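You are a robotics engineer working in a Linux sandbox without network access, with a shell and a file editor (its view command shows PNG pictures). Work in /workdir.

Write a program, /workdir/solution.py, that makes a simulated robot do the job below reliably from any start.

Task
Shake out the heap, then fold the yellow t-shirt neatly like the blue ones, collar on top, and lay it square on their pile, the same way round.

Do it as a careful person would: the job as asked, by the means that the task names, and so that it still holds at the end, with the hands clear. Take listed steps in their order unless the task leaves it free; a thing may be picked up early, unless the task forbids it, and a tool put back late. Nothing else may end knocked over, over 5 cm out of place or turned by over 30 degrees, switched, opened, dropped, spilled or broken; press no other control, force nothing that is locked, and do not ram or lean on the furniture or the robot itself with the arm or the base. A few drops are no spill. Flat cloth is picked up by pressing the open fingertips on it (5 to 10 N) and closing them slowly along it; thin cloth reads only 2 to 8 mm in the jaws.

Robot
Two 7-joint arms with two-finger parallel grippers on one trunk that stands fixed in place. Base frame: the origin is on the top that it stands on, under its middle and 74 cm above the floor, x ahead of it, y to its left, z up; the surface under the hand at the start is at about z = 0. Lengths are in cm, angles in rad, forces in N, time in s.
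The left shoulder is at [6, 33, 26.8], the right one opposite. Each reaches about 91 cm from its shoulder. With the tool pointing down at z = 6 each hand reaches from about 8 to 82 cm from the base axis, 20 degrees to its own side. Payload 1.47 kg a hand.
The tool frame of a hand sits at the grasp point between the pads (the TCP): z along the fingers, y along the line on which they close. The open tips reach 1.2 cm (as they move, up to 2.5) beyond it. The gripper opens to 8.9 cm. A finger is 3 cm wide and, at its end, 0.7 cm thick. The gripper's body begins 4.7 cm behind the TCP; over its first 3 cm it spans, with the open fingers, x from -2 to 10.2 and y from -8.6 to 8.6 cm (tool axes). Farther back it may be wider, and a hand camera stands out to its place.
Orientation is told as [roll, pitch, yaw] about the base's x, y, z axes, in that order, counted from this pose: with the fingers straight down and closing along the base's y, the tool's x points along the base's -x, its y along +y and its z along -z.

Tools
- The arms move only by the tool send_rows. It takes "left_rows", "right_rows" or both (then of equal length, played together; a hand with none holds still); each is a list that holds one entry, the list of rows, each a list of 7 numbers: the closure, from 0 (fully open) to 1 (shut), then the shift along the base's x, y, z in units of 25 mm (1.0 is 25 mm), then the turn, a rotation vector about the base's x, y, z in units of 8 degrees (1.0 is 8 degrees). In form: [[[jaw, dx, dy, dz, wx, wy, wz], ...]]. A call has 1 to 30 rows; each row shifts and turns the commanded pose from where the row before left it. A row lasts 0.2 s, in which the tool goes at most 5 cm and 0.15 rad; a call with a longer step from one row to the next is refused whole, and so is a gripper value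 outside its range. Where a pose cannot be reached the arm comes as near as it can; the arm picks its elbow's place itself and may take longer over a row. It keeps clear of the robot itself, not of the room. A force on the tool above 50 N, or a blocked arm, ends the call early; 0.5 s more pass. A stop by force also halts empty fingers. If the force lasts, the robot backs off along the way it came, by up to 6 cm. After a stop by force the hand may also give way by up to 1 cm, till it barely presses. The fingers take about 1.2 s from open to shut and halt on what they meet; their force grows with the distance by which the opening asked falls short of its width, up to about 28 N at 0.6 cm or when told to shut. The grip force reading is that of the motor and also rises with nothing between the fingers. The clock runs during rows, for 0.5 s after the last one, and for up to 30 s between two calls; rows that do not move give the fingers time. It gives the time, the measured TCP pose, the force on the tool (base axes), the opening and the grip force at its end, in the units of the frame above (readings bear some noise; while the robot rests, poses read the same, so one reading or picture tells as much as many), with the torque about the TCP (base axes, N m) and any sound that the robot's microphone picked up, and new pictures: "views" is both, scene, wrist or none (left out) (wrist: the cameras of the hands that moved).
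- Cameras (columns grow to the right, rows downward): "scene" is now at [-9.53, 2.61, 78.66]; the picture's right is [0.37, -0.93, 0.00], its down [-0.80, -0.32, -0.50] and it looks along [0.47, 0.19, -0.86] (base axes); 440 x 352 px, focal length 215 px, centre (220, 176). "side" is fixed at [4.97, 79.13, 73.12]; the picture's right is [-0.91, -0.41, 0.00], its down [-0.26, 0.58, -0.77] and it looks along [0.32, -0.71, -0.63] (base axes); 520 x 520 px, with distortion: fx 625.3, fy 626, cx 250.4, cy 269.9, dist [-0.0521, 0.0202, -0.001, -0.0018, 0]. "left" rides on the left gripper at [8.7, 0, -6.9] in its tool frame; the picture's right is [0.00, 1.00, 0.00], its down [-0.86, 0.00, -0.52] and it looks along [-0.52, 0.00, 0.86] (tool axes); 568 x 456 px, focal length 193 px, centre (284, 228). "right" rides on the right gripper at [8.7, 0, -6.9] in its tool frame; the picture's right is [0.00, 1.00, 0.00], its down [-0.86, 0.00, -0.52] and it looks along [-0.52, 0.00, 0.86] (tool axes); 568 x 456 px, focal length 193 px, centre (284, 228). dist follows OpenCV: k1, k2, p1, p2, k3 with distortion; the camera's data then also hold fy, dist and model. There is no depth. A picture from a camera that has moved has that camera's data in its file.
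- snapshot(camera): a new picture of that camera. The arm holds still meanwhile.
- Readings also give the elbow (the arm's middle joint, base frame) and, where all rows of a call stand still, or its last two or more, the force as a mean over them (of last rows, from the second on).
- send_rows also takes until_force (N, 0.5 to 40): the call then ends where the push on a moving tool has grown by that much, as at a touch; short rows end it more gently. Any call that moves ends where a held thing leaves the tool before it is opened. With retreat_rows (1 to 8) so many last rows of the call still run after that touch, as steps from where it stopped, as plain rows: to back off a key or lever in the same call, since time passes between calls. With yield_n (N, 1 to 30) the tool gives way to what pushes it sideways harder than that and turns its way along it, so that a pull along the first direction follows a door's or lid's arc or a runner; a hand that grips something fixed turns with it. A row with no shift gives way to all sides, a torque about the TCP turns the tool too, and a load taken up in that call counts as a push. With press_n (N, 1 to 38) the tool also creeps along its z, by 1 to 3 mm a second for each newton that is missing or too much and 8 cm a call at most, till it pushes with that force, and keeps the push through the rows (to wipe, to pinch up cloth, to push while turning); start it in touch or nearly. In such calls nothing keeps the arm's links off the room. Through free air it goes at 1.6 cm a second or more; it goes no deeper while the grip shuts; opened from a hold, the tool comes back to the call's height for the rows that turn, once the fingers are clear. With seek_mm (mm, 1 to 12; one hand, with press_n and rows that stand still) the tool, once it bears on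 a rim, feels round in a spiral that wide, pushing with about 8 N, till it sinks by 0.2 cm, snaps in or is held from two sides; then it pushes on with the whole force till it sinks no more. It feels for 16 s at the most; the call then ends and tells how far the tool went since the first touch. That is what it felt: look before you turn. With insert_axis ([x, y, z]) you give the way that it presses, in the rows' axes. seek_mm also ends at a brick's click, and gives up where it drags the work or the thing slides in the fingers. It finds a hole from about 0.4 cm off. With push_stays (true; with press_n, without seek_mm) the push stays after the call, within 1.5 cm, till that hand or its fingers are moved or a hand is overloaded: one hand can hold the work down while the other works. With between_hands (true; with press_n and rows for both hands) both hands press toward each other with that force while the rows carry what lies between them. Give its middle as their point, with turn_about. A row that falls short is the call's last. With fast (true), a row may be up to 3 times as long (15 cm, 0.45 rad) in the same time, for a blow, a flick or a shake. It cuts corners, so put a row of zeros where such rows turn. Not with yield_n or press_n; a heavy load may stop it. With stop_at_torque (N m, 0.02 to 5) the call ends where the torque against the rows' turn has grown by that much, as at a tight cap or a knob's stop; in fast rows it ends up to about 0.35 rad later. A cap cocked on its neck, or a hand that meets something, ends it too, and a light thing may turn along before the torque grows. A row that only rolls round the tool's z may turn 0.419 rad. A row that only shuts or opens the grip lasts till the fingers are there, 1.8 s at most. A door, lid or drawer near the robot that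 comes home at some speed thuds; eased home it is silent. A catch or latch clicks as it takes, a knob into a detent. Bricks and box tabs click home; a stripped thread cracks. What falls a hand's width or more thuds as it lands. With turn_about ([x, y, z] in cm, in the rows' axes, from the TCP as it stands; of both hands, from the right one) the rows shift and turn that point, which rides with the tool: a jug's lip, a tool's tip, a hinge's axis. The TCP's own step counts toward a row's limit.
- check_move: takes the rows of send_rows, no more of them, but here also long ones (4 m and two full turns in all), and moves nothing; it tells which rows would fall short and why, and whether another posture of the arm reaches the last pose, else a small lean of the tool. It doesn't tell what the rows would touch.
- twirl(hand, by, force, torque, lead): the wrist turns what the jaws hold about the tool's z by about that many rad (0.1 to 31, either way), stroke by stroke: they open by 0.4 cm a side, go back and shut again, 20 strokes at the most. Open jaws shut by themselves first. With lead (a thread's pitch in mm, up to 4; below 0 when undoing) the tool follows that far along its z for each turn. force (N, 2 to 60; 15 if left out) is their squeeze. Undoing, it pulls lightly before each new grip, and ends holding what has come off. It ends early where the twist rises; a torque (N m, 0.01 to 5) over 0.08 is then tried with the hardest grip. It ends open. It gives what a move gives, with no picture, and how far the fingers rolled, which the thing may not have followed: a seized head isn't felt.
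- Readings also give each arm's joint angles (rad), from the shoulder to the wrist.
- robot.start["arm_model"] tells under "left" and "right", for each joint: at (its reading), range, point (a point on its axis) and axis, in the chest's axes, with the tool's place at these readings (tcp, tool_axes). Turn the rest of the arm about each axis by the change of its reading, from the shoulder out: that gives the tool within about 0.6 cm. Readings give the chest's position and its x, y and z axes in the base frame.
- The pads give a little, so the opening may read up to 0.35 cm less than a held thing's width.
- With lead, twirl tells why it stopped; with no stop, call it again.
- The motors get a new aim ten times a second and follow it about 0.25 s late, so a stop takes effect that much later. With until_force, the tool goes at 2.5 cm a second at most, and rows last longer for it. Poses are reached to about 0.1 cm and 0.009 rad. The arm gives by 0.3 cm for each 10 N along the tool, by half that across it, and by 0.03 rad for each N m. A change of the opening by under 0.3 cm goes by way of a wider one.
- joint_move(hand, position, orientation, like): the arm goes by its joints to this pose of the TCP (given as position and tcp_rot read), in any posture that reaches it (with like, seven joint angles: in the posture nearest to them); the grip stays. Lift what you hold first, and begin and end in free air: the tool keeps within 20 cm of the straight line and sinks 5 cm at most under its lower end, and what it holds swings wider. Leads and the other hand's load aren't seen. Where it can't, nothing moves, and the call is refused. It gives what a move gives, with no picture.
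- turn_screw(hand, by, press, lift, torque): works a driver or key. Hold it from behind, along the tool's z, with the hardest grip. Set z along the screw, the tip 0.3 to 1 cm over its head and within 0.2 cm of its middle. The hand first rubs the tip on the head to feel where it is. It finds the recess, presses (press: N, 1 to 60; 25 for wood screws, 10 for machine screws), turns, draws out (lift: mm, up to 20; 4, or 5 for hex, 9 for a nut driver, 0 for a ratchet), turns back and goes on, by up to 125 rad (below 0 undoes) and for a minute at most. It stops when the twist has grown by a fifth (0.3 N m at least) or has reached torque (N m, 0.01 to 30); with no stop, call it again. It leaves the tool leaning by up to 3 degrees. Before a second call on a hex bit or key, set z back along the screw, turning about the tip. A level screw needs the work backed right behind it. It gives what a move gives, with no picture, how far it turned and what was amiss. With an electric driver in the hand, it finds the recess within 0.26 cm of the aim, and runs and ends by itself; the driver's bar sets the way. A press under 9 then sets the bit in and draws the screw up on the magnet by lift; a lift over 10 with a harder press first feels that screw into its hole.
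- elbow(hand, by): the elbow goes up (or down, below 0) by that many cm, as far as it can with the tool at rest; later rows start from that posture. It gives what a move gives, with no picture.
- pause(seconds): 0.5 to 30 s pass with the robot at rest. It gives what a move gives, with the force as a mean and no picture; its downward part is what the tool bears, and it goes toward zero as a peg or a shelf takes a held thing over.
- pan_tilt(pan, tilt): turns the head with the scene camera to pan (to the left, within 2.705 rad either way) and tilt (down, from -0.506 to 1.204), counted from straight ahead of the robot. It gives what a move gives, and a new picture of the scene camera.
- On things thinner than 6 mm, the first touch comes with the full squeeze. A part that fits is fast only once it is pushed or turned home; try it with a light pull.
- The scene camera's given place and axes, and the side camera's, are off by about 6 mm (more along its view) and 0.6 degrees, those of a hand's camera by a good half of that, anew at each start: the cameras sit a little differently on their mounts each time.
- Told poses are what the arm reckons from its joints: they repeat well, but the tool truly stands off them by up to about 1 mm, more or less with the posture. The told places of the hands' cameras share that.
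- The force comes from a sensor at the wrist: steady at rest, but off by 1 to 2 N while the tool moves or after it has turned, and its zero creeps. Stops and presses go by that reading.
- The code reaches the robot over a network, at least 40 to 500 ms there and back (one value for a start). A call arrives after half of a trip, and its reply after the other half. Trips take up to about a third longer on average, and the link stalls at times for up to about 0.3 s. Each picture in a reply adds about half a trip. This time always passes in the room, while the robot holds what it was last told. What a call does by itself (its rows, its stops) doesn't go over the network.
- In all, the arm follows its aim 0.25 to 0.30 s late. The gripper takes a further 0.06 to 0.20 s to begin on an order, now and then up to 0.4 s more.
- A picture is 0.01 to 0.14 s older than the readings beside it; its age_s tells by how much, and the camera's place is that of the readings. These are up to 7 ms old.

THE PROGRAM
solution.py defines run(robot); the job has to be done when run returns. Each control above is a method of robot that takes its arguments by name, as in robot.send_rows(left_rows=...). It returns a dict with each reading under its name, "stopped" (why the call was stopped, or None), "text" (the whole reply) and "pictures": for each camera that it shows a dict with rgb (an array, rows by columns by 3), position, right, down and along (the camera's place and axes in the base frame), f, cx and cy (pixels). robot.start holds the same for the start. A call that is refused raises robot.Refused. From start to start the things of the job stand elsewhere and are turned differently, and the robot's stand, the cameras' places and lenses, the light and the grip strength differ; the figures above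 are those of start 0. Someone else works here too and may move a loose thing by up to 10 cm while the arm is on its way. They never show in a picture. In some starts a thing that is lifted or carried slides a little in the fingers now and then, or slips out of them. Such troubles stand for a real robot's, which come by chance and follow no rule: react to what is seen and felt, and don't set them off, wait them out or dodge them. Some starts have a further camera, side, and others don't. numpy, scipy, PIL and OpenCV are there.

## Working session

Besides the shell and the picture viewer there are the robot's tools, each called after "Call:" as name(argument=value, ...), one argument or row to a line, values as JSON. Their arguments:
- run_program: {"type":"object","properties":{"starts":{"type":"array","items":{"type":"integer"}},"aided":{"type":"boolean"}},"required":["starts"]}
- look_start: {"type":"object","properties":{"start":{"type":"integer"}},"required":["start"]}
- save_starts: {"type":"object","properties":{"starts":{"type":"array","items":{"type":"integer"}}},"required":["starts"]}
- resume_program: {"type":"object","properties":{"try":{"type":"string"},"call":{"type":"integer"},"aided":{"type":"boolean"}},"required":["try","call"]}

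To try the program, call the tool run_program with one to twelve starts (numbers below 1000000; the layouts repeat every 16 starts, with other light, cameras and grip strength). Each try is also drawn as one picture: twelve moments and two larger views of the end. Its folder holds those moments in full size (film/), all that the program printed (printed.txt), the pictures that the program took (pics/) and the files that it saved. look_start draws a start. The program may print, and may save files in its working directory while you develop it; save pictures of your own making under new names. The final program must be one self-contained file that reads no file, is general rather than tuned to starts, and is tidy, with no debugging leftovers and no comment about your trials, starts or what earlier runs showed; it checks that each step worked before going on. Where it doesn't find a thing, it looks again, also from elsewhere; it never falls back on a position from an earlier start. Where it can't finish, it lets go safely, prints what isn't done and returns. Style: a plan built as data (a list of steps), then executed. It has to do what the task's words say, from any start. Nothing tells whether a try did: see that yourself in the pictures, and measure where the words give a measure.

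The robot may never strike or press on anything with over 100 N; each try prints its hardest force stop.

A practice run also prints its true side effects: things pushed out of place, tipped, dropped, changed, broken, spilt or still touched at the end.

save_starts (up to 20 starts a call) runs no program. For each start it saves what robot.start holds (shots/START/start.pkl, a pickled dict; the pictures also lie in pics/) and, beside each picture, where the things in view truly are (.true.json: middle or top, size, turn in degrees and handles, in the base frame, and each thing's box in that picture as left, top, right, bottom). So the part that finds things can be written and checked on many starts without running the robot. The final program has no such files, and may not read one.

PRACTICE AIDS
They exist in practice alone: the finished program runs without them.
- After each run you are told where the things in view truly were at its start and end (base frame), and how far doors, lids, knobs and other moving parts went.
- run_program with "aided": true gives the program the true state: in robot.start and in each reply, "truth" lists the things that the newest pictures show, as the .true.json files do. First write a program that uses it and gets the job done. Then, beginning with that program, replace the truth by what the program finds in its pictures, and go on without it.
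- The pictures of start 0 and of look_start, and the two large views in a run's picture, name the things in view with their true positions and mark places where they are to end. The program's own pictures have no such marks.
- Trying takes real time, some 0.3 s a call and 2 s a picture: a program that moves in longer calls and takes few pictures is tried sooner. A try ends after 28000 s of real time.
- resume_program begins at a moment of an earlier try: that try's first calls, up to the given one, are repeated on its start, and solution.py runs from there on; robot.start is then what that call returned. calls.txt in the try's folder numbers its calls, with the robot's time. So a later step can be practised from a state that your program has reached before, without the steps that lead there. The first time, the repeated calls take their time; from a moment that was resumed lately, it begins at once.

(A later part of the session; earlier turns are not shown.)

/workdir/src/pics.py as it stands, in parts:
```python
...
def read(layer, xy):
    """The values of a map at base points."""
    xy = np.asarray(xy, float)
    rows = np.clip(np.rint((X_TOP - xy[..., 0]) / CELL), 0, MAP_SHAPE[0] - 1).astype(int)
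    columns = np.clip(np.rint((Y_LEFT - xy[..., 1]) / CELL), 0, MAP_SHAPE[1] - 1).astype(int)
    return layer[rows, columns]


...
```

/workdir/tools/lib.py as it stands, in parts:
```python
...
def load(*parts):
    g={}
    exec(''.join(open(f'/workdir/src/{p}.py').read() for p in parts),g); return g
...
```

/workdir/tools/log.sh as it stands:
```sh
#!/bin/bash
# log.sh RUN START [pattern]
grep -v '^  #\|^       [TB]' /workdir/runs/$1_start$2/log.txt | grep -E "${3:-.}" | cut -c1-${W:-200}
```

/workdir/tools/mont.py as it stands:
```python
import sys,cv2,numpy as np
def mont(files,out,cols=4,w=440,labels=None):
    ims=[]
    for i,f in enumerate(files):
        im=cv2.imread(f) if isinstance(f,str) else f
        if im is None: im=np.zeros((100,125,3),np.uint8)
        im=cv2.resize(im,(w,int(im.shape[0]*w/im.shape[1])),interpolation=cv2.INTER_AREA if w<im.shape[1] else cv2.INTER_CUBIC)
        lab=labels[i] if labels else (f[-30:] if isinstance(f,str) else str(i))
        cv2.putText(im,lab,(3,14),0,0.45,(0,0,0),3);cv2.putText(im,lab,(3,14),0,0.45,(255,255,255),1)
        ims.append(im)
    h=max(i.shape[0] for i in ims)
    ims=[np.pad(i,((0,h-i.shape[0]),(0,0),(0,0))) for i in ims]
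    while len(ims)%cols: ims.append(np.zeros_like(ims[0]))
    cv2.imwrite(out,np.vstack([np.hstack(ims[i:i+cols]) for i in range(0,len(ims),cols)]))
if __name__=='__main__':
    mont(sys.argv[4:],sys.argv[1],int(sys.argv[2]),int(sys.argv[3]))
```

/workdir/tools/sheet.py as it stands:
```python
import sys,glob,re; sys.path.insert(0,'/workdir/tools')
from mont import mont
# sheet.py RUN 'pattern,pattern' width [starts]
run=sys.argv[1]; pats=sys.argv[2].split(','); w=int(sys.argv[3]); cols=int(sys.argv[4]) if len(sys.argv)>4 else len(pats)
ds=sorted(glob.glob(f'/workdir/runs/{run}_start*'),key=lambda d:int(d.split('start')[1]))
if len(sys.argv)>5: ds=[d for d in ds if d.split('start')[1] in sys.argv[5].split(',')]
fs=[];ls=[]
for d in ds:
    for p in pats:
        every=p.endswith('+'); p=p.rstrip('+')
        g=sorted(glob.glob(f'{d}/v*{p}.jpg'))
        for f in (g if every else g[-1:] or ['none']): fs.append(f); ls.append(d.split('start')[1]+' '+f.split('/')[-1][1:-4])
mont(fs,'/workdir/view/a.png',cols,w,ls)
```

```bash
cd /workdir; for s in 16 17 18 19 20 21 22 23 24 27 29; do echo "== $s"; W=150 tools/log.sh 029 $s '^side|^flap|JUDGE side|SETBACK fold' | sed -E 's/<[^>]*deg //; s/the folded side sticks out|side is folded in too far| folded side sticks out| is folded in too far//g' | head -16; done
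```

```text
== 16
side -1 48.6x35.4> 15.6 20.9 19.9 17.8 17.3 17.5 17.6 17.8 17.8 | 16.7 21.3 21.4 18.6 18.1 18.1 17.6 17.4 17.4
flap -1 [-12.2  19.7  10.9   0. ] right -0.13
flap -1 [21.4 14.7 10.4  0.9] left -3.03
side -1 48.6x35.4> 15.9 20.9 19.8 17.3 17.3 17.3 17.5 17.5 17.4 | 10.4 10.2 10.2 10.5 10.5 10.5 10.4 10.1 9.4
JUDGE side 0 {'folded side sticks out': -0.11, 'e': 0.46}
side 1 48.6x35.4> 15.9 20.9 19.8 17.3 17.3 17.3 17.5 17.7 17.4 | 10.4 10.2 10.2 10.5 10.5 10.3 10.4 10.1 9.4
flap 1 [-12.2  18.4  10.9   0. ] left -0.16
side 1 48.6x35.4> 10.9 10.9 10.5 10.5 10.7 11.0 12.4 15.4 16.8 | 10.3 10.1 10.2 10.5 10.5 10.5 10.4 10.2 9.4
flap 1 [19.  14.6  9.7  2.2] left 2.85
side 1 48.6x35.4> 10.9 10.9 10.6 10.8 10.7 10.9 10.9 10.9 10.3 | 10.3 10.1 10.2 10.5 10.5 10.5 10.4 10.2 9.4
JUDGE side 0 {'folded side sticks out': 0.25, 'e': 0.13}
== 17
side -1 49.3x35.4> 16.7 20.6 22.2 18.0 17.6 17.7 17.6 17.7 17.5 | 15.3 19.7 21.4 19.8 18.0 17.9 17.8 17.4 17.6
flap -1 [-12.3  18.4  11.    0. ] right -0.05
flap -1 [22.3 15.  10.5  0.3] left -3.17
side -1 49.3x35.4> 16.9 20.8 22.4 17.8 17.7 17.6 17.5 17.7 17.5 | 10.5 10.6 10.4 10.5 10.6 10.5 10.1 9.7 9.6
JUDGE side 0 {'folded side sticks out': -0.12, 'e': 0.43}
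side 1 49.3x35.4> 16.9 20.8 22.5 18.3 17.7 17.6 17.7 17.7 17.5 | 10.5 10.6 10.4 10.5 10.6 10.2 10.1 9.7 9.6
flap 1 [-12.3  19.7  11.    0. ] left -0.07
side 1 49.3x35.4> 11.1 11.2 10.9 11.1 11.5 11.9 12.3 12.5 12.9 | 10.5 10.6 10.5 10.6 10.6 10.2 10.1 9.7 9.5
JUDGE side 0 {'folded side sticks out': 1.61, 'e': -0.02}
SETBACK fold in the left side 
side -1 49.1x34.6> 14.1 19.1 19.9 20.6 17.6 17.6 17.6 17.1 16.6 | 17.1 19.4 20.7 17.7 17.5 17.5 17.2 17.0 17.0
flap -1 [-12.3  18.1  11.    0. ] right -0.03
flap -1 [21.9 14.7 10.5  0.7] left -3.15
side -1 49.1x34.6> 14.5 19.4 20.1 20.6 17.5 17.5 17.5 17.1 16.6 | 10.6 10.4 10.4 10.5 10.2 10.3 10.1 9.9 9.2
JUDGE side 1 {'folded side sticks out': -0.25, 'e': 0.57}
side 1 49.1x34.6> 14.5 19.4 20.1 20.3 17.5 17.5 17.5 17.1 16.6 | 10.6 10.4 10.4 10.5 10.2 10.3 10.1 9.9 9.2
== 18
side -1 48.0x34.4> 14.8 19.2 20.3 17.9 17.0 17.1 17.3 17.1 16.9 | 16.8 20.4 21.3 19.7 17.4 17.2 17.1 17.0 16.9
flap -1 [-12.   18.8  10.7   0. ] right -0.03
flap -1 [21.9 14.  10.2  0.1] left -3.19
SETBACK fold in the right side the left arm fell short
side -1 48.0x34.4> 14.8 19.2 20.3 17.9 17.0 17.1 17.3 17.1 17.0 | 16.8 20.4 21.1 19.5 17.4 17.2 17.1 17.0 16.9
flap -1 [-12.   18.6  10.7   0. ] right -0.1
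flap -1 [22.2 13.7 10.2 -0.2] left -3.19
SETBACK fold in the right side the left arm fell short
side -1 48.0x34.4> 14.7 19.1 20.3 17.6 17.0 17.2 17.3 17.2 16.8 | 16.9 20.5 21.4 19.8 17.4 17.2 17.1 16.9 16.8
flap -1 [-12.   18.8  10.7   0. ] right -0.03
flap -1 [22.1 13.9 10.2 -0.1] left -3.19
SETBACK fold in the right side the left arm fell short
side -1 48.0x34.4> 15.1 19.0 20.2 17.1 17.0 17.2 17.4 17.3 17.0 | 16.1 20.4 21.3 19.8 17.4 17.2 17.1 16.9 16.7
flap -1 [-12.   18.8  10.7   0. ] right -0.1
flap -1 [22.4 13.5 10.2 -0.4] left -3.19
side -1 48.0x34.4> 14.9 19.0 20.2 17.1 17.0 17.2 17.1 17.0 16.9 | 9.5 9.6 9.7 10.0 10.4 10.5 10.5 10.2 9.8
== 19
side -1 49.4x35.1> 15.2 20.8 21.1 21.7 17.3 17.6 17.5 17.6 17.6 | 17.1 21.5 22.3 18.9 18.1 18.0 17.4 17.1 17.0
flap -1 [-12.4  19.9  10.9   0. ] right -0.08
flap -1 [23.  14.6 10.4 -0.3] left -3.22
side -1 49.4x35.1> 15.3 20.9 21.2 21.5 17.4 17.7 17.6 17.4 17.5 | 11.3 11.7 11.4 11.5 11.5 11.9 12.0 11.7 11.9
JUDGE side 0 {'folded side sticks out': 1.05, 'e': -0.26}
SETBACK fold in the right side 
== 20
side -1 49.2x35.1> 14.6 19.5 20.4 18.5 17.7 17.6 17.7 17.4 17.5 | 16.8 20.9 22.5 21.9 18.2 17.8 17.4 17.3 17.4
flap -1 [-13.5  19.1  10.7   0. ] right -0.04
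flap -1 [22.5 15.  10.2  0.1] left -3.23
side -1 49.2x35.1> 14.7 19.8 20.7 18.3 17.7 17.6 17.5 17.3 17.2 | 9.6 9.8 9.9 10.0 10.2 10.3 10.2 10.3 10.4
JUDGE side 0 {'folded side sticks out': -0.09, 'e': 0.28}
side 1 49.2x35.1> 14.7 19.6 20.5 18.1 17.7 17.6 17.5 17.3 17.2 | 9.9 9.8 9.9 10.0 10.2 10.3 10.2 10.3 10.4
flap 1 [-12.3  17.9  10.7   0. ] left -0.1
side 1 49.2x35.1> 9.8 10.3 10.5 10.6 11.1 11.3 12.2 14.4 17.1 | 9.7 9.8 9.9 10.2 10.2 10.3 10.2 10.2 10.3
flap 1 [19.8 14.7  9.5  2.2] left -3.03
side 1 49.2x35.1> 9.8 10.2 10.4 10.4 10.8 10.8 10.7 10.9 10.8 | 9.8 9.9 9.9 10.2 10.3 10.3 10.1 10.2 10.2
JUDGE side 0 {'folded side sticks out': 0.3, 'e': 0.23}
== 21
side -1 48.3x34.4> 16.7 19.9 21.2 21.0 17.5 17.5 17.4 17.3 17.3 | 16.6 20.5 21.8 18.1 17.6 17.5 17.2 17.0 17.1
flap -1 [-12.1  18.9  10.8   0. ] right -0.14
flap -1 [22.1 14.8 10.3  0.1] left -3.26
side -1 48.3x34.4> 16.6 20.2 21.4 21.2 17.5 17.4 17.1 17.0 16.9 | 10.7 11.1 10.9 11.1 11.2 11.0 10.9 10.6 10.4
JUDGE side 0 {'folded side sticks out': 0.51, 'e': 0.05}
side 1 48.3x34.4> 16.6 20.2 21.4 21.2 17.4 17.4 17.1 17.0 16.9 | 10.7 11.1 10.9 11.1 11.2 11.0 10.9 10.6 10.4
flap 1 [-12.1  18.5  10.8   0. ] left -0.1
side 1 48.3x34.4> 9.2 9.4 9.5 9.6 9.8 10.2 12.9 15.5 16.9 | 10.8 11.1 11.0 11.1 11.2 11.0 10.9 10.5 10.3
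flap 1 [18.8 14.7  9.6  2.2] left -3.13
side 1 48.3x34.4> 9.2 9.4 9.7 9.6 9.8 10.0 10.1 9.9 9.1 | 10.8 11.1 10.9 11.1 11.2 11.0 10.9 10.5 10.3
JUDGE side 0 {'folded side sticks out': -0.33, 'e': 0.5}
== 22
side -1 49.1x35.5> 15.3 21.1 21.9 20.7 17.7 17.8 17.7 17.7 17.5 | 17.3 21.4 21.7 19.4 17.9 17.9 17.8 17.7 17.9
flap -1 [-13.5  19.2  10.9   0. ] right -0.14
flap -1 [22.5 15.3 10.4 -0. ] left -3.3
side -1 49.1x35.5> 15.6 20.9 21.9 20.5 17.7 17.7 17.7 17.6 17.4 | 10.2 10.5 10.5 10.5 10.6 10.6 10.6 10.4 10.2
JUDGE side 0 {'folded side sticks out': -0.07, 'e': 0.19}
side 1 49.1x35.5> 15.6 20.9 21.9 20.5 17.5 17.7 17.5 17.4 17.4 | 10.2 10.5 10.5 10.7 10.6 10.6 10.6 10.4 10.2
flap 1 [-11.   19.4  10.9   0. ] left -0.18
side 1 49.1x35.5> 10.3 10.3 10.2 10.2 10.4 10.6 11.3 14.0 16.5 | 10.2 10.5 10.5 10.6 10.6 10.7 10.7 10.5 10.3
flap 1 [19.6 14.1  9.7  2.2] left -3.1
side 1 49.1x35.5> 10.3 10.3 10.2 10.2 10.4 10.6 10.6 10.5 10.5 | 10.2 10.5 10.5 10.6 10.6 10.7 10.7 10.5 10.3
JUDGE side 0 {'folded side sticks out': -0.05, 'e': 0.21}
side -1 48.7x35.3> 14.6 20.7 21.9 18.7 17.4 17.6 17.8 17.7 17.7 | 17.6 21.0 21.9 18.7 17.5 17.5 17.6 17.6 17.4
flap -1 [-12.2  19.6  10.9   0. ] right -0.1
flap -1 [22.6 14.6 10.4 -0.3] left -3.29
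side -1 48.7x35.3> 15.0 20.7 21.9 18.9 17.6 17.6 17.5 17.7 17.6 | 10.3 10.4 10.5 10.6 10.6 10.7 10.8 10.6 10.5
JUDGE side 0 {'folded side sticks out': 0.08, 'e': 0.14}
== 23
side -1 49.6x34.8> 15.6 20.3 21.4 21.0 17.2 17.3 17.3 17.3 17.4 | 16.3 20.3 21.2 19.1 17.4 17.5 17.4 17.3 16.9
flap -1 [-12.4  18.5  10.9   0. ] right -0.09
flap -1 [22.9 13.1 10.4 -0.1] left -3.36
side -1 49.6x34.8> 16.1 20.3 21.5 21.3 17.3 17.4 17.3 17.2 17.6 | 10.7 10.7 10.6 10.9 10.8 10.6 10.5 9.8 9.1
JUDGE side 0 {'folded side sticks out': 0.15, 'e': 0.56}
side 1 49.6x34.8> 16.1 20.3 21.5 19.8 17.3 17.2 17.3 17.2 17.4 | 10.7 10.7 10.6 10.9 10.8 10.6 10.5 9.8 9.1
flap 1 [-12.4  18.8  10.9   0. ] left -0.1
side 1 49.6x34.8> 9.8 9.9 9.8 10.0 10.0 10.3 11.5 15.1 16.5 | 10.5 10.5 10.7 11.0 11.0 10.8 10.5 10.0 9.3
flap 1 [19.  14.8  9.7  2.2] left -0.06
side 1 49.6x34.8> 9.6 9.9 9.9 10.0 10.0 10.3 10.5 10.4 10.7 | 10.7 10.8 10.8 11.0 11.0 10.7 10.6 9.9 9.1
JUDGE side 0 {'folded side sticks out': -0.01, 'e': 0.34}
== 24
side -1 49.2x35.7> 16.9 20.7 20.3 19.1 17.7 17.7 17.9 17.7 17.7 | 16.5 21.6 22.1 19.6 18.1 18.0 17.8 17.7 17.8
flap -1 [-12.3  19.9  10.7   0. ] right -0.12
flap -1 [21.5 14.8 10.2  1.1] left -3.02
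side -1 49.2x35.7> 16.7 20.7 20.2 19.1 17.4 17.6 17.6 17.7 17.6 | 10.2 10.2 10.2 10.2 10.2 10.5 10.4 10.2 10.0
JUDGE side 0 {'folded side sticks out': -0.02, 'e': 0.19}
side 1 49.2x35.7> 16.7 20.7 20.2 19.1 17.4 17.6 17.6 17.7 17.6 | 10.2 10.2 10.1 10.2 10.2 10.4 10.4 10.2 10.0
flap 1 [-12.3  18.2  10.7   0. ] left -0.14
side 1 49.2x35.7> 9.9 10.0 9.8 10.0 10.8 11.0 12.2 15.2 17.2 | 10.2 10.2 10.1 10.2 10.3 10.5 10.6 10.4 9.9
flap 1 [19.3 15.   9.5  2.2] left 2.79
side 1 49.2x35.7> 9.9 10.1 10.1 10.4 10.9 10.9 10.4 9.9 9.9 | 10.2 10.2 10.1 10.2 10.2 10.4 10.4 10.2 9.9
JUDGE side 0 {'folded side sticks out': 0.32, 'e': 0.21}
== 27
side -1 48.9x35.1> 16.3 20.9 22.7 18.1 17.7 17.7 17.6 17.3 17.2 | 15.6 20.2 20.4 18.6 17.8 17.7 17.6 17.4 17.1
flap -1 [-12.2  18.2  10.8   0. ] right -0.17
flap -1 [21.5 14.8 10.3  1. ] left -3.44
side -1 48.9x35.1> 16.4 20.9 23.3 17.6 17.5 17.5 17.5 17.3 17.3 | 9.5 9.5 9.5 9.5 9.4 9.6 9.4 9.3 9.3
JUDGE side 0 {'folded side sticks out': -0.79, 'e': 0.52}
side 1 48.9x35.1> 16.4 20.9 23.0 17.6 17.5 17.5 17.4 17.3 17.3 | 9.6 9.5 9.5 9.6 9.4 9.6 9.4 9.3 9.3
flap 1 [-11.   20.5  10.8   0. ] left -0.16
side 1 48.9x35.1> 10.3 11.1 10.8 10.7 10.9 11.0 12.8 15.4 17.4 | 9.5 9.5 9.5 9.6 9.4 9.3 9.5 9.3 9.2
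flap 1 [19.1 15.2  9.6  2.2] left -3.28
side 1 48.9x35.1> 10.2 10.9 10.7 10.8 10.9 11.0 11.3 11.1 10.8 | 9.8 9.8 9.5 9.6 9.4 9.5 9.5 9.3 9.2
JUDGE side 0 {'folded side sticks out': 0.48, 'e': 0.1}
== 29
side -1 48.9x34.9> 14.6 18.8 21.1 18.8 17.6 17.5 17.5 17.4 17.4 | 16.5 21.2 22.0 18.2 17.8 17.5 17.5 17.2 17.0
flap -1 [-12.2  19.1  10.8   0. ] right -0.12
flap -1 [22.2 14.7 10.3  0.3] left -3.32
side -1 48.9x34.9> 15.0 18.8 21.1 18.3 17.4 17.4 17.4 17.3 17.0 | 10.4 10.6 10.6 10.8 11.0 11.0 10.9 10.6 10.6
JUDGE side 0 {'folded side sticks out': 0.36, 'e': 0.02}
side 1 48.9x34.9> 15.0 18.8 21.1 18.3 17.6 17.5 17.4 17.3 17.0 | 10.4 10.6 10.6 11.0 11.0 10.9 10.9 10.6 10.6
flap 1 [-12.2  17.9  10.8   0. ] left -0.13
side 1 48.9x34.9> 9.3 9.4 9.4 9.8 10.0 10.4 12.0 14.6 17.1 | 10.4 10.7 10.8 11.0 11.0 11.0 10.9 10.8 10.5
flap 1 [19.5 14.7  9.6  2.2] left -3.11
side 1 48.9x34.9> 9.3 9.4 9.7 9.8 9.9 10.0 10.0 10.1 10.2 | 10.5 10.7 10.8 11.0 11.0 10.9 10.8 10.7 10.6
JUDGE side 0 {'folded side sticks out': -0.23, 'e': 0.42}
```

```bash
cd /workdir; grep -n -A22 -m1 '^flap -1' runs/029_start18/log.txt | grep -v '       [TB] ' | cut -c1-330; echo; for s in 16 17 19 20 21 22 23 24 27 29; do grep -A6 -m1 '^flap -1' runs/029_start$s/log.txt | grep -E '^  #|^elbow|^off' | head -2 | cut -c1-100 | sed "s/^/$s /"; done
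```

```text
130:flap -1 [-12.   18.8  10.7   0. ] right -0.03
131-flap -1 [21.9 14.  10.2  0.1] left -3.19
132-  #82 r823 t193.4  L[54.5 -6.0 23.2] F[-0.3 0.3 -0.3] o5.44 j7 -1.2 ez40 R[29.1 -18.6 21.7] F[1.2 0.2 0.4] o5.48 j7 0.7 ez53
133-off left [11.5   0.86] [ 61.8 -10.8  13. ] left hand out of reach, approached as far as the arm can: row 17 (row 17: joint 1 at its end (1 is at the shoulder); short by 0.6 cm and 0.035 rad)
134-off right [8.34 0.17] [ 27.7 -13.1  13. ] left hand out of reach, approached as far as the arm can: row 17 (row 17: joint 1 at its end (1 is at the shoulder); short by 0.6 cm and 0.035 rad)
135-  #83 r824 t194.4  L[54.4 -5.9 23.1] F[-0.1 0.1 0.1] o5.44 j7 -1.2 ez40 R[29.1 -18.5 21.8] F[1.0 0.1 0.2] o5.48 j7 0.7 ez53
136-elbow left 1.22
137-  #84 r825 t195.7  L[54.6 -6.0 23.0] F[-0.2 0.0 0.1] o4.24 j7 -1.2 ez40 R[28.8 -17.6 20.7] F[1.2 0.3 0.3] o4.28 j7 0.7 ez53
138-off left [11.34  0.85] [ 61.8 -10.8  13. ] left hand out of reach, approached as far as the arm can: row 1 (row 1: joint 1 at its end (1 is at the shoulder); short by 1.8 cm and 0.14 rad)
139-off right [6.94 0.14] [ 27.7 -13.1  13. ] left hand out of reach, approached as far as the arm can: row 1 (row 1: joint 1 at its end (1 is at the shoulder); short by 1.8 cm and 0.14 rad)
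140-  #85 r826 t196.6  L[54.6 -6.0 23.0] F[-0.2 0.1 0.2] o4.24 j7 -1.2 ez40 R[28.8 -17.6 20.7] F[1.0 0.2 0.4] o4.28 j7 0.7 ez53
141-elbow left 1.2
142-SETBACK fold in the right side the left arm fell short
143-  #86 r827 t197.9  L[54.6 -5.9 23.0] F[0.0 0.1 -0.3] o6.24 j7 -1.2 ez40 R[28.8 -17.6 20.7] F[0.9 0.3 0.4] o6.28 j7 0.7 ez53
144-  #87 r828 t198.8  L[54.6 -5.9 23.0] F[0.0 0.1 -0.1] o6.24 j7 -1.2 ez40 R[28.8 -17.6 20.7] F[1.2 0.2 0.2] o6.28 j7 0.7 ez53
145-STEP fold in the right side @87 r828
146-  #88 r831 t203.0  L[32.6 7.1 44.5] F[1.4 -0.3 -1.5] o8.72 j7 1.3 ez53 R[31.9 -35.3 40.5] F[1.1 0.5 0.0] o8.88 j7 0.8 ez52
148-side -1 <41.1 6.9 -4.2deg 48.0x34.4> 14.8 19.2 20.3 17.9 17.0 17.1 17.3 17.1 17.0 | 16.8 20.4 21.1 19.5 17.4 17.2 17.1 17.0 16.9
149-flap -1 [-12.   18.6  10.7   0. ] right -0.1
150-flap -1 [22.2 13.7 10.2 -0.2] left -3.19
151-  #90 r836 t208.3  L[55.0 -6.0 22.8] F[0.1 -0.1 0.0] o5.24 j7 -1.3 ez39 R[28.7 -17.6 20.7] F[0.9 0.3 0.1] o5.24 j7 0.8 ez53
152-off left [10.94  0.81] [ 62.1 -10.6  13. ] left hand out of reach, approached as far as the arm can: row 18 (row 18: joint 1 at its end (1 is at the shoulder); short by 1.9 cm and 0.14 rad)

16   #112 r1138 t268.0  L[64.9 10.6 15.6] F[-0.8 -0.7 0.5] o4.28 j7 -2.3 ez45 R[30.4 10.5 15.4] F[-0.3 
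16   #113 r1139 t269.1  L[64.9 10.6 15.6] F[0.0 -0.2 0.3] o4.28 j7 -2.4 ez46 R[30.4 10.4 15.4] F[-0.7 -
17   #111 r1154 t261.9  L[62.4 -9.1 15.5] F[-0.3 -0.1 -0.5] o4.28 j7 -2.4 ez41 R[27.5 -10.2 15.6] F[0.1
17   #113 r1157 t263.6  L[62.5 -9.2 4.7] F[-0.5 -0.2 -0.5] o4.28 j7 -2.4 ez37 R[27.6 -10.3 4.7] F[-0.1 
19   #104 r1061 t256.6  L[65.7 -9.3 15.5] F[0.1 -0.6 -0.1] o4.23 j7 -2.5 ez41 R[30.2 -12.8 15.4] F[0.0 
19   #106 r1064 t258.8  L[65.8 -9.4 4.7] F[0.0 -0.2 -0.1] o4.23 j7 -2.5 ez37 R[30.2 -12.8 4.7] F[0.0 -0
20   #76 r847 t196.9  L[63.0 -8.8 15.5] F[0.1 0.2 0.1] o4.24 j7 -2.4 ez41 R[27.3 -10.3 15.5] F[-0.3 -0.
20   #78 r851 t198.8  L[63.0 -8.8 4.7] F[0.1 0.1 -0.3] o4.24 j7 -2.4 ez37 R[27.3 -10.4 4.8] F[-0.5 0.0 
21   #70 r721 t175.5  L[58.9 -14.5 15.4] F[0.1 -0.1 -0.2] o4.32 j7 -2.4 ez42 R[24.6 -14.1 15.4] F[0.4 0
21   #72 r727 t177.6  L[59.0 -14.6 4.7] F[-0.1 0.2 -0.2] o4.32 j7 -2.4 ez37 R[24.7 -14.1 4.6] F[0.3 0.4
22   #74 r845 t200.3  L[60.0 -12.8 15.5] F[0.5 0.3 -1.0] o4.24 j7 -2.5 ez42 R[24.0 -11.6 15.6] F[-0.4 0
22   #76 r850 t202.5  L[59.9 -12.8 4.6] F[-0.2 -0.1 -1.4] o4.24 j7 -2.5 ez38 R[24.0 -11.6 4.8] F[-0.2 0
23   #69 r812 t199.2  L[63.1 -13.7 15.3] F[0.0 -0.3 -0.1] o4.29 j7 -2.5 ez40 R[28.1 -15.2 15.5] F[0.3 0
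23   #71 r815 t201.2  L[63.3 -13.7 4.8] F[1.0 -0.2 0.7] o4.32 j7 -2.5 ez36 R[28.1 -15.3 4.7] F[0.1 0.3 
24   #107 r1206 t276.1  L[65.4 11.4 15.5] F[-0.1 -0.2 0.1] o4.33 j7 -2.7 ez48 R[30.8 11.4 15.4] F[2.9 -
24   #109 r1211 t278.0  L[65.3 11.5 4.7] F[0.1 -0.1 -0.1] o4.33 j7 -2.7 ez44 R[30.7 11.4 4.6] F[3.1 -1.
27   #102 r1074 t237.8  L[56.3 -22.9 15.5] F[0.7 -0.1 2.4] o4.25 j7 -2.5 ez41 R[23.2 -21.4 15.6] F[0.2 
27   #104 r1077 t239.3  L[56.3 -22.9 4.6] F[0.3 0.2 1.9] o4.25 j7 -2.5 ez36 R[23.3 -21.3 4.8] F[-0.1 -0
29   #77 r792 t189.8  L[59.6 -13.6 15.5] F[0.1 -0.1 0.0] o4.33 j7 -2.5 ez42 R[25.4 -13.0 15.6] F[1.4 -0
29   #79 r795 t191.3  L[59.8 -13.7 4.9] F[-0.1 0.2 1.1] o4.33 j7 -2.5 ez37 R[25.4 -13.1 4.8] F[1.4 -1.0
```

```bash
cd /workdir; python3 - <<'E'
import pickle
s=pickle.load(open('shots/0/start.pkl','rb'))
for j in s['arm_model']['left']['joints'] if 'joints' in s['arm_model']['left'] else s['arm_model']['left'].items(): print(j)
E
```

```text
('at', [-0.92956, -0.4304, 0.25482, 2.16107, 0.10577, 1.39958, 2.42531])
('range', [[-3.05433, 3.05433], [-2.02458, 2.05949], [-3.05433, 3.05433], [-0.05236, 3.15905], [-3.05433, 3.05433], [-1.65806, 3.10669], [-3.05433, 3.05433]])
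('point', [[6.0, 33.0, 0.0], [6.0, 33.0, 0.0], [-1.31, 23.21, 26.63], [2.51, 26.11, 28.75], [29.52, 48.49, 30.5], [29.52, 48.49, 30.5], [35.25, 53.48, 20.8]])
('axis', [[0.0, 0.0, -1.0], [-0.8013, 0.5982, 0.0], [0.2496, 0.3343, -0.9088], [-0.6384, 0.7625, 0.1052], [-0.7438, -0.6463, 0.1705], [-0.6557, 0.755, 0.0011], [0.0008, -0.0007, 1.0]])
('slides', [False, False, False, False, False, False, False])
('tcp', [35.24, 53.49, 5.82])
('tool_axes', [[-1.0, 0.0011, 0.0008], [0.0011, 1.0, 0.0007], [-0.0008, 0.0007, -1.0]])
```

```bash
cd /workdir; n=$(grep -n -m1 'would meet' runs/029_start28/log.txt | cut -d: -f1); sed -n "$((n-14)),$((n+26))p" runs/029_start28/log.txt | grep -v '       [TB] ' | cut -c1-260; grep -c . runs/029_start28/log.txt; tail -5 runs/029_start28/printed.txt | cut -c1-300
```

```text
  #5 r8 t12.7  L[43.4 37.2 46.6] F[-1.0 -0.5 0.0] o8.88 j7 -0.3 ez55 R[31.9 -18.0 40.3] F[-1.6 -2.9 -0.8] o8.88 j7 1.1 ez54
  #7 r11 t17.7  L[14.7 86.0 46.4] F[-1.3 -0.3 0.3] o8.88 j7 -1.5 ez54 R[31.9 -18.0 40.3] F[-1.7 -2.9 -0.7] o8.88 j7 1.1 ez54
pile <15.1 99.3 -22.8deg 28.0x23.0> <15.0 98.8 -23.2deg 23.5x20.5>
table 74.0 17.25 47.25 <44.8 32.4 -8.0deg 48.9x35.5> <15.0 98.8 -23.2deg 24.5x21.5>
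STEP have the pile out of the way @8 r12
STEP pick up the heap @8 r12
  #9 r14 t22.4  L[28.0 41.6 44.5] F[-1.0 -0.7 0.0] o8.88 j7 -0.7 ez49 R[31.9 -18.0 40.4] F[-1.8 -3.0 -0.7] o8.88 j7 1.1 ez54
  #11 r17 t26.5  L[32.0 69.9 40.6] F[-1.0 -0.3 -0.3] o8.88 j7 -0.3 ez56 R[31.9 -18.0 40.3] F[-1.7 -2.8 -0.6] o8.88 j7 1.1 ez54
  #12 r18 t30.1  L[32.0 70.0 40.6] F[-0.9 -0.4 -0.1] o8.88 j7 -0.3 ez56 R[21.9 24.3 17.4] F[-1.8 -3.2 -0.8] o4.56 j7 1.4 ez49
off right [4.32 0.14] [20.9 28.2 13. ] right hand out of reach, approached as far as the arm can: row 12 (row 12: the arm would meet the other arm; short by 0.6 cm and 0.017 rad)
  #13 r19 t31.3  L[32.0 69.9 40.6] F[-1.0 -0.3 0.0] o8.88 j7 -0.3 ez56 R[21.9 24.4 17.4] F[-2.0 -3.2 -0.9] o4.28 j7 1.4 ez49
off right [4.23 0.14] [20.9 28.2 13. ] right hand out of reach, approached as far as the arm can: row 1 (row 1: the arm would meet the other arm; short by 2.0 cm and 0.07 rad)
SETBACK pick up the heap the right arm fell short
  #14 r20 t33.9  L[32.0 69.9 40.6] F[-1.3 -0.3 0.0] o6.2 j7 -0.3 ez56 R[21.9 24.4 17.4] F[-2.0 -3.5 -0.8] o6.16 j7 1.4 ez49
  #15 r21 t35.0  L[32.0 69.9 40.6] F[-1.2 -0.3 0.0] o6.2 j7 -0.3 ez56 R[21.9 24.4 17.4] F[-2.1 -3.4 -0.8] o6.16 j7 1.4 ez49
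off right [3.1 0. ] [21.8 24.4 18. ] right hand out of reach, approached as far as the arm can: row 1 (row 1: the arm would meet the other arm; short by 3.1 cm and 0.0 rad)
SETBACK in recovery the right arm fell short
STEP pick up the heap @15 r21
  #16 r23 t38.6  L[27.8 41.9 44.5] F[-0.8 -0.4 -0.3] o8.88 j7 -0.7 ez49 R[31.9 -18.1 40.4] F[-1.9 -2.9 -0.8] o8.88 j7 1.1 ez54
  #18 r25 t41.7  L[32.1 70.1 40.6] F[-0.7 -0.1 -0.2] o8.88 j7 -0.3 ez56 R[31.9 -18.1 40.4] F[-1.9 -3.2 -0.7] o8.88 j7 1.1 ez54
  #19 r27 t45.3  L[32.0 70.0 40.6] F[-1.0 -0.5 0.1] o8.88 j7 -0.3 ez56 R[21.8 24.6 17.2] F[-2.0 -3.1 -0.4] o4.24 j7 1.4 ez49
off right [3.73 0.13] [20.9 28.  13. ] right hand out of reach, approached as far as the arm can: row 13 (row 13: the arm would meet the other arm; short by 3.7 cm and 0.122 rad)
  #20 r28 t46.5  L[32.0 70.0 40.6] F[-1.0 -0.7 0.1] o8.88 j7 -0.3 ez56 R[21.8 24.5 17.2] F[-1.8 -3.4 -0.7] o4.24 j7 1.4 ez49
off right [3.77 0.13] [20.9 28.  13. ] right hand out of reach, approached as far as the arm can: row 1 (row 1: the arm would meet the other arm; short by 1.8 cm and 0.07 rad)
SETBACK pick up the heap the right arm fell short
  #21 r29 t48.2  L[32.0 70.0 40.6] F[-0.9 -0.7 0.1] o6.16 j7 -0.3 ez56 R[21.9 24.5 17.2] F[-1.8 -3.4 -0.5] o6.24 j7 1.4 ez49
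  #22 r29 t49.3  L[32.0 70.0 40.6] F[-0.9 -0.5 0.3] o6.16 j7 -0.3 ez56 R[21.9 24.5 17.2] F[-1.8 -3.5 -0.7] o6.24 j7 1.4 ez49
off right [3.32 0.  ] [21.7 24.6 18. ] right hand out of reach, approached as far as the arm can: row 1 (row 1: the arm would meet the other arm; short by 3.3 cm and 0.0 rad)
SETBACK in recovery the right arm fell short
STEP pick up the heap @22 r29
  #23 r31 t52.7  L[27.9 41.8 44.5] F[-0.9 -1.0 0.1] o8.88 j7 -0.7 ez49 R[31.9 -18.0 40.5] F[-1.6 -3.2 -0.9] o8.84 j7 1.1 ez54
  #25 r34 t56.5  L[32.1 70.0 40.6] F[-0.9 -0.8 0.2] o8.88 j7 -0.3 ez56 R[32.0 -18.0 40.5] F[-1.8 -3.0 -0.8] o8.84 j7 1.1 ez54
  #26 r37 t60.1  L[32.1 70.0 40.6] F[-1.0 -0.5 0.1] o8.88 j7 -0.3 ez56 R[22.1 26.4 16.2] F[-1.9 -3.8 -0.8] o4.24 j7 1.2 ez47
off right [1.61 0.06] [21.6 27.9 13. ] right hand out of reach, approached as far as the arm can: row 13 (row 13: the arm would meet the other arm; short by 1.7 cm and 0.052 rad)
525
could not recover: the right arm fell short
pick up the heap: stopped in row 1 (left hand): the arm was blocked (arm near the other arm); the commanded pose is now the measured one
could not recover: the right arm fell short
while stopping: the right arm fell short
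not done: pick up the heap; shake it out; take its lowest corner; lay it out corner to corner; lay it out by the sleeves; lay it flat by the hem; see that it lies flat; fold in the right side; fold in the left side; fold the collar end over; see that it is folded neatly; bring the pile up to it; lay
```

```bash
cd /workdir; python3 - <<'E'
import glob,re,math
for f in sorted(glob.glob('runs/02[3-9]_start*/log.txt'),key=lambda f:(int(f.split('start')[1].split('/')[0])%16,f)):
    L=open(f).read().split('\n')
    try: i=next(i for i,l in enumerate(L) if l.startswith('STEP shake it out'))
    except StopIteration: print(f[5:-8],'none'); continue
    l=[x for x in L[:i] if x.startswith('  #')][-1]
    out=''
    for h,x,y,z,o in re.findall(r'([LR])\[(\S+) (\S+) (\S+)\] F\[[^\]]*\] o(\S+)',l):
        if float(z)<6: out+=f"{h} ({x},{y}) o{o} dL {math.hypot(float(x)-6,float(y)-33):.0f} dR {math.hypot(float(x)-6,float(y)+33):.0f}"
    print(f[5:-8],out, 'SETBACKS before:',sum('SETBACK' in x for x in L[:i]))
E
```

```text
023_start0 R (24.0,16.0) o0.67 dL 25 dR 52 SETBACKS before: 0
026_start0 R (24.0,16.0) o0.72 dL 25 dR 52 SETBACKS before: 0
027_start0 R (24.0,16.0) o0.64 dL 25 dR 52 SETBACKS before: 0
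029_start16 R (24.3,16.5) o0.8 dL 25 dR 53 SETBACKS before: 0
023_start1 R (31.0,-3.2) o0.8 dL 44 dR 39 SETBACKS before: 0Traceback (most recent call last):
  File "<stdin>", line 6, in <module>
IndexError: list index out of range
```

```bash
cd /workdir; python3 - <<'E'
import glob,re,math
for f in sorted(glob.glob('runs/02[3-9]_start*/log.txt'),key=lambda f:(int(f.split('start')[1].split('/')[0])%16,f)):
    L=open(f).read().split('\n')
    try:
        i=next(i for i,l in enumerate(L) if l.startswith('STEP shake it out'))
        l=[x for x in L[:i] if x.startswith('  #')][-1]
    except Exception: continue
    out=''
    for h,x,y,z,o in re.findall(r'([LR])\[(\S+) (\S+) (\S+)\] F\[[^\]]*\] o(\S+)',l):
        if float(z)<6: out+=f"{h} ({x},{y}) o{o} dL {math.hypot(float(x)-6,float(y)-33):.0f} dR {math.hypot(float(x)-6,float(y)+33):.0f}"
    print(f[5:-8],out, 'SB:',sum('SETBACK' in x for x in L[:i]))
E
python3 tools/sheet.py 029 'survey' 400 4 2>/dev/null >/dev/null; python3 - <<'E'
import sys,glob; sys.path.insert(0,'/workdir/tools')
from mont import mont
fs=[sorted(glob.glob(f'/workdir/runs/029_start{s}/v*heap.jpg'))[0] for s in (16,17,18,19,20,21,22,23,24,27,28,29)]
mont(fs,'/workdir/view/a.png',6,300,[f.split('start')[1][:2] for f in fs])
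E
```

```text
023_start0 R (24.0,16.0) o0.67 dL 25 dR 52 SB: 0
026_start0 R (24.0,16.0) o0.72 dL 25 dR 52 SB: 0
027_start0 R (24.0,16.0) o0.64 dL 25 dR 52 SB: 0
029_start16 R (24.3,16.5) o0.8 dL 25 dR 53 SB: 0
023_start1 R (31.0,-3.2) o0.8 dL 44 dR 39 SB: 0
027_start1 R (31.4,-3.1) o0.84 dL 44 dR 39 SB: 0
029_start17 R (30.8,-3.2) o0.81 dL 44 dR 39 SB: 0
023_start2 R (31.3,-10.6) o0.68 dL 50 dR 34 SB: 0
027_start2 R (31.3,-10.6) o0.68 dL 50 dR 34 SB: 0
029_start18 R (31.8,-9.7) o0.84 dL 50 dR 35 SB: 0
023_start3 R (34.2,-9.2) o0.84 dL 51 dR 37 SB: 0
026_start3 R (34.1,-9.3) o0.75 dL 51 dR 37 SB: 0
029_start19 R (34.1,-9.9) o0.69 dL 51 dR 36 SB: 0
026_start4 R (28.5,-2.2) o0.66 dL 42 dR 38 SB: 0
029_start20 R (28.6,-2.0) o0.75 dL 42 dR 38 SB: 0
023_start5 R (28.1,-9.0) o0.89 dL 47 dR 33 SB: 0
027_start5 R (28.3,-9.2) o0.79 dL 48 dR 33 SB: 0
029_start21 R (27.2,-9.0) o0.64 dL 47 dR 32 SB: 0
026_start6 R (29.8,-1.4) o0.7 dL 42 dR 40 SB: 0
027_start6 R (29.6,-1.2) o0.74 dL 42 dR 40 SB: 0
029_start22 R (30.2,-1.3) o0.81 dL 42 dR 40 SB: 0
023_start7 R (27.2,-12.9) o0.75 dL 51 dR 29 SB: 0
026_start7 R (27.1,-13.0) o0.75 dL 51 dR 29 SB: 0
027_start7 R (27.2,-13.1) o0.73 dL 51 dR 29 SB: 0
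029_start23 R (27.2,-12.7) o0.8 dL 50 dR 29 SB: 0
023_start8 R (21.6,25.1) o0.76 dL 17 dR 60 SB: 0
027_start8 R (21.7,25.1) o0.6 dL 18 dR 60 SB: 0
029_start24 R (22.6,25.3) o0.85 dL 18 dR 61 SB: 0
023_start9 R (25.0,-2.1) o0.7 dL 40 dR 36 SB: 0
026_start9 R (25.2,-2.2) o0.7 dL 40 dR 36 SB: 0
027_start9 R (24.8,-1.9) o0.77 dL 40 dR 36 SB: 0
026_start10 R (33.0,-8.7) o0.65 dL 50 dR 36 SB: 0
027_start10 R (33.2,-8.5) o0.76 dL 50 dR 37 SB: 0
023_start11 R (31.7,-22.3) o0.65 dL 61 dR 28 SB: 0
026_start11 R (31.4,-22.3) o0.37 dL 61 dR 28 SB: 0
027_start11 R (31.4,-22.3) o0.65 dL 61 dR 28 SB: 0
029_start27 R (31.5,-22.6) o0.4 dL 61 dR 28 SB: 0
023_start12 R (20.8,29.2) o0.72 dL 15 dR 64 SB: 0
026_start12 R (20.8,29.1) o0.72 dL 15 dR 64 SB: 3
029_start28 R (21.7,28.4) o0.64 dL 16 dR 63 SB: 4
023_start13 R (27.7,-7.2) o0.71 dL 46 dR 34 SB: 0
026_start13 R (27.7,-7.2) o0.71 dL 46 dR 34 SB: 0
029_start29 R (27.5,-7.6) o0.76 dL 46 dR 33 SB: 0
026_start14 R (27.5,-0.3) o0.44 dL 40 dR 39 SB: 0
027_start14 R (27.5,-0.4) o0.6 dL 40 dR 39 SB: 0
023_start15 R (38.0,4.5) o0.62 dL 43 dR 49 SB: 0
026_start15 R (38.3,4.6) o0.66 dL 43 dR 50 SB: 0
027_start15 R (38.0,4.5) o0.59 dL 43 dR 49 SB: 0
```

View /workdir/view/a.png

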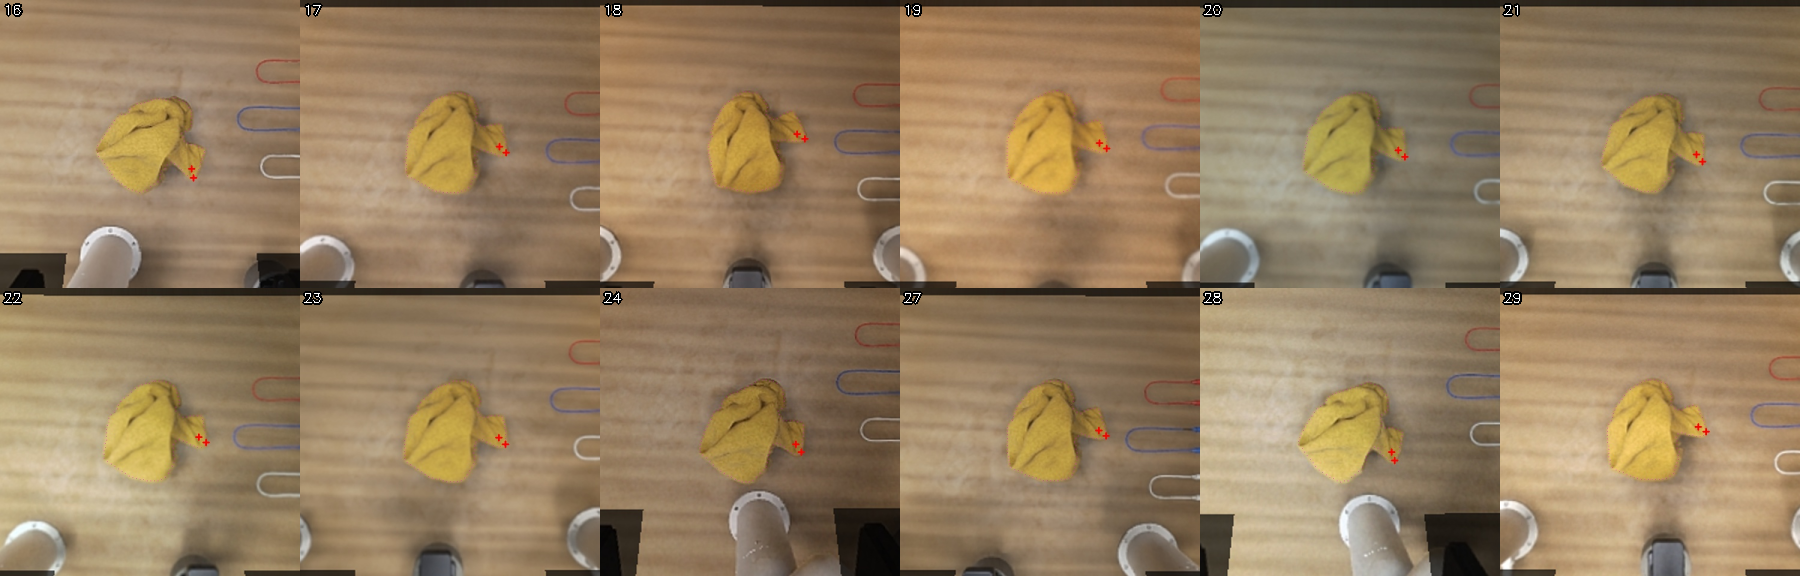

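```bash
cd /workdir; grep -nE 'STEP|SETBACK' runs/029_start28/log.txt | awk -F: '{print $1":"substr($2,1,70)}' | sed -n 14,50p; n=$(grep -n -m1 'near the other arm' runs/029_start28/log.txt | cut -d: -f1); sed -n "$((n-12)),$((n+8))p" runs/029_start28/log.txt | grep -v '       [TB] ' | cut -c1-240
```

```text
61:STEP pick up the heap @33 r110
74:STEP shake it out @42 r156
77:SETBACK shake it out the right arm fell short
81:SETBACK in recovery the right arm fell short
82:STEP have the pile out of the way @45 r199
83:STEP pick up the heap @45 r199
96:SETBACK pick up the heap the right arm fell short
100:SETBACK in recovery the right arm fell short
101:STEP pick up the heap @54 r211
112:STEP shake it out @62 r249
115:SETBACK shake it out the right arm fell short
119:SETBACK in recovery the right arm fell short
120:STEP have the pile out of the way @65 r278
121:STEP pick up the heap @65 r278
130:SETBACK pick up the heap stopped in row 2 (left hand)
134:SETBACK in recovery the right arm fell short
135:STEP pick up the heap @70 r282
142:SETBACK pick up the heap stopped in row 2 (left hand)
146:SETBACK in recovery the right arm fell short
147:STEP pick up the heap @74 r285
154:SETBACK pick up the heap stopped in row 2 (left hand)
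158:SETBACK in recovery the right arm fell short
159:STEP pick up the heap @78 r288
166:SETBACK pick up the heap stopped in row 1 (left hand)
170:SETBACK in recovery the right arm fell short
171:STEP pick up the heap @82 r291
178:SETBACK pick up the heap stopped in row 1 (left hand)
182:SETBACK in recovery the right arm fell short
183:STEP pick up the heap @86 r294
190:SETBACK pick up the heap the left arm fell short
194:SETBACK in recovery the right arm fell short
195:STEP pick up the heap @90 r297
202:SETBACK pick up the heap stopped in row 1 (left hand)
207:SETBACK in recovery stopped in row 1 (left hand)
208:STEP pick up the heap @94 r300
215:SETBACK pick up the heap stopped in row 1 (left hand)
220:SETBACK in recovery stopped in row 1 (left hand)
SETBACK shake it out the right arm fell short
  #64 r277 t143.8  L[32.0 70.0 40.5] F[-0.8 -0.6 -0.1] o6.24 j7 -0.3 ez56 R[19.5 26.4 10.3] F[-2.1 -3.6 -0.2] o6.28 j7 1.4 ez45
  #65 r278 t145.0  L[32.0 70.0 40.5] F[-0.8 -0.3 -0.1] o6.24 j7 -0.3 ez56 R[19.5 26.4 10.3] F[-2.0 -3.6 -0.3] o6.28 j7 1.4 ez45
off right [10.13  0.  ] [18.9 26.7 18. ] right hand out of reach, approached as far as the arm can: row 1 (row 1: the arm would meet the other arm; short by 3.4 cm and 0.0 rad)
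SETBACK in recovery the right arm fell short
STEP have the pile out of the way @65 r278
STEP pick up the heap @65 r278
  #66 r278 t146.2  L[32.0 70.0 40.5] F[-0.9 -0.4 0.0] o6.24 j7 -0.3 ez56 R[19.5 26.4 10.3] F[-1.9 -3.8 -0.3] o6.28 j7 1.4 ez45
off left [29.48  0.72] [28.6 41.1 42. ] right hand out of reach, approached as far as the arm can: row 1 (row 1: the arm would meet the other arm; short by 3.1 cm and 0.0 rad)
off right [55.18  0.82] [ 32. -18.  38.] right hand out of reach, approached as far as the arm can: row 1 (row 1: the arm would meet the other arm; short by 3.1 cm and 0.0 rad)
  #67 r279 t147.8  L[32.0 70.0 40.5] F[-0.9 -0.5 0.1] o6.24 j7 -0.3 ez56 R[19.5 26.4 10.3] F[-1.9 -3.9 -0.1] o6.28 j7 1.2 ez48
elbow right 0.6
  #68 r280 t149.6 stopped in row 2 (left hand): the arm was blocked (arm near the other arm); the commanded pose is now the measured one L[32.0 70.0 40.4] F[-0.9 -0.1 0.2] o8.84 j7 -0.3 ez56 R[19.6 26.7 12.0] F[-1.6 -2.2 2.7] o8.88 j7 1.2 e
off left [29.48  0.72] [28.6 41.1 42. ] stops so far: 1 | stopped in row 2 (left hand): the arm was blocked (arm near the other arm); the commanded pose is now the measured one
off right [54.44  0.82] [ 32. -18.  38.] stops so far: 1 | stopped in row 2 (left hand): the arm was blocked (arm near the other arm); the commanded pose is now the measured one
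SETBACK pick up the heap stopped in row 2 (left hand): the arm was blocked (arm near the other arm); the commanded pose is now the measured one
  #69 r281 t151.4  L[32.0 70.0 40.4] F[-0.9 -0.2 -0.1] o6.24 j7 -0.3 ez56 R[19.5 26.4 11.3] F[-1.9 -3.7 0.0] o6.28 j7 1.2 ez48
  #70 r282 t152.5  L[32.0 70.0 40.4] F[-0.9 -0.2 -0.2] o6.24 j7 -0.3 ez56 R[19.4 26.3 12.5] F[-2.0 -3.8 -0.2] o6.28 j7 1.2 ez48
off right [7.95 0.02] [19. 27. 18.] right hand out of reach, approached as far as the arm can: row 1 (row 1: the arm would meet the other arm; short by 3.0 cm and 0.0 rad) | stops so far: 1
SETBACK in recovery the right arm fell short
STEP pick up the heap @70 r282
```

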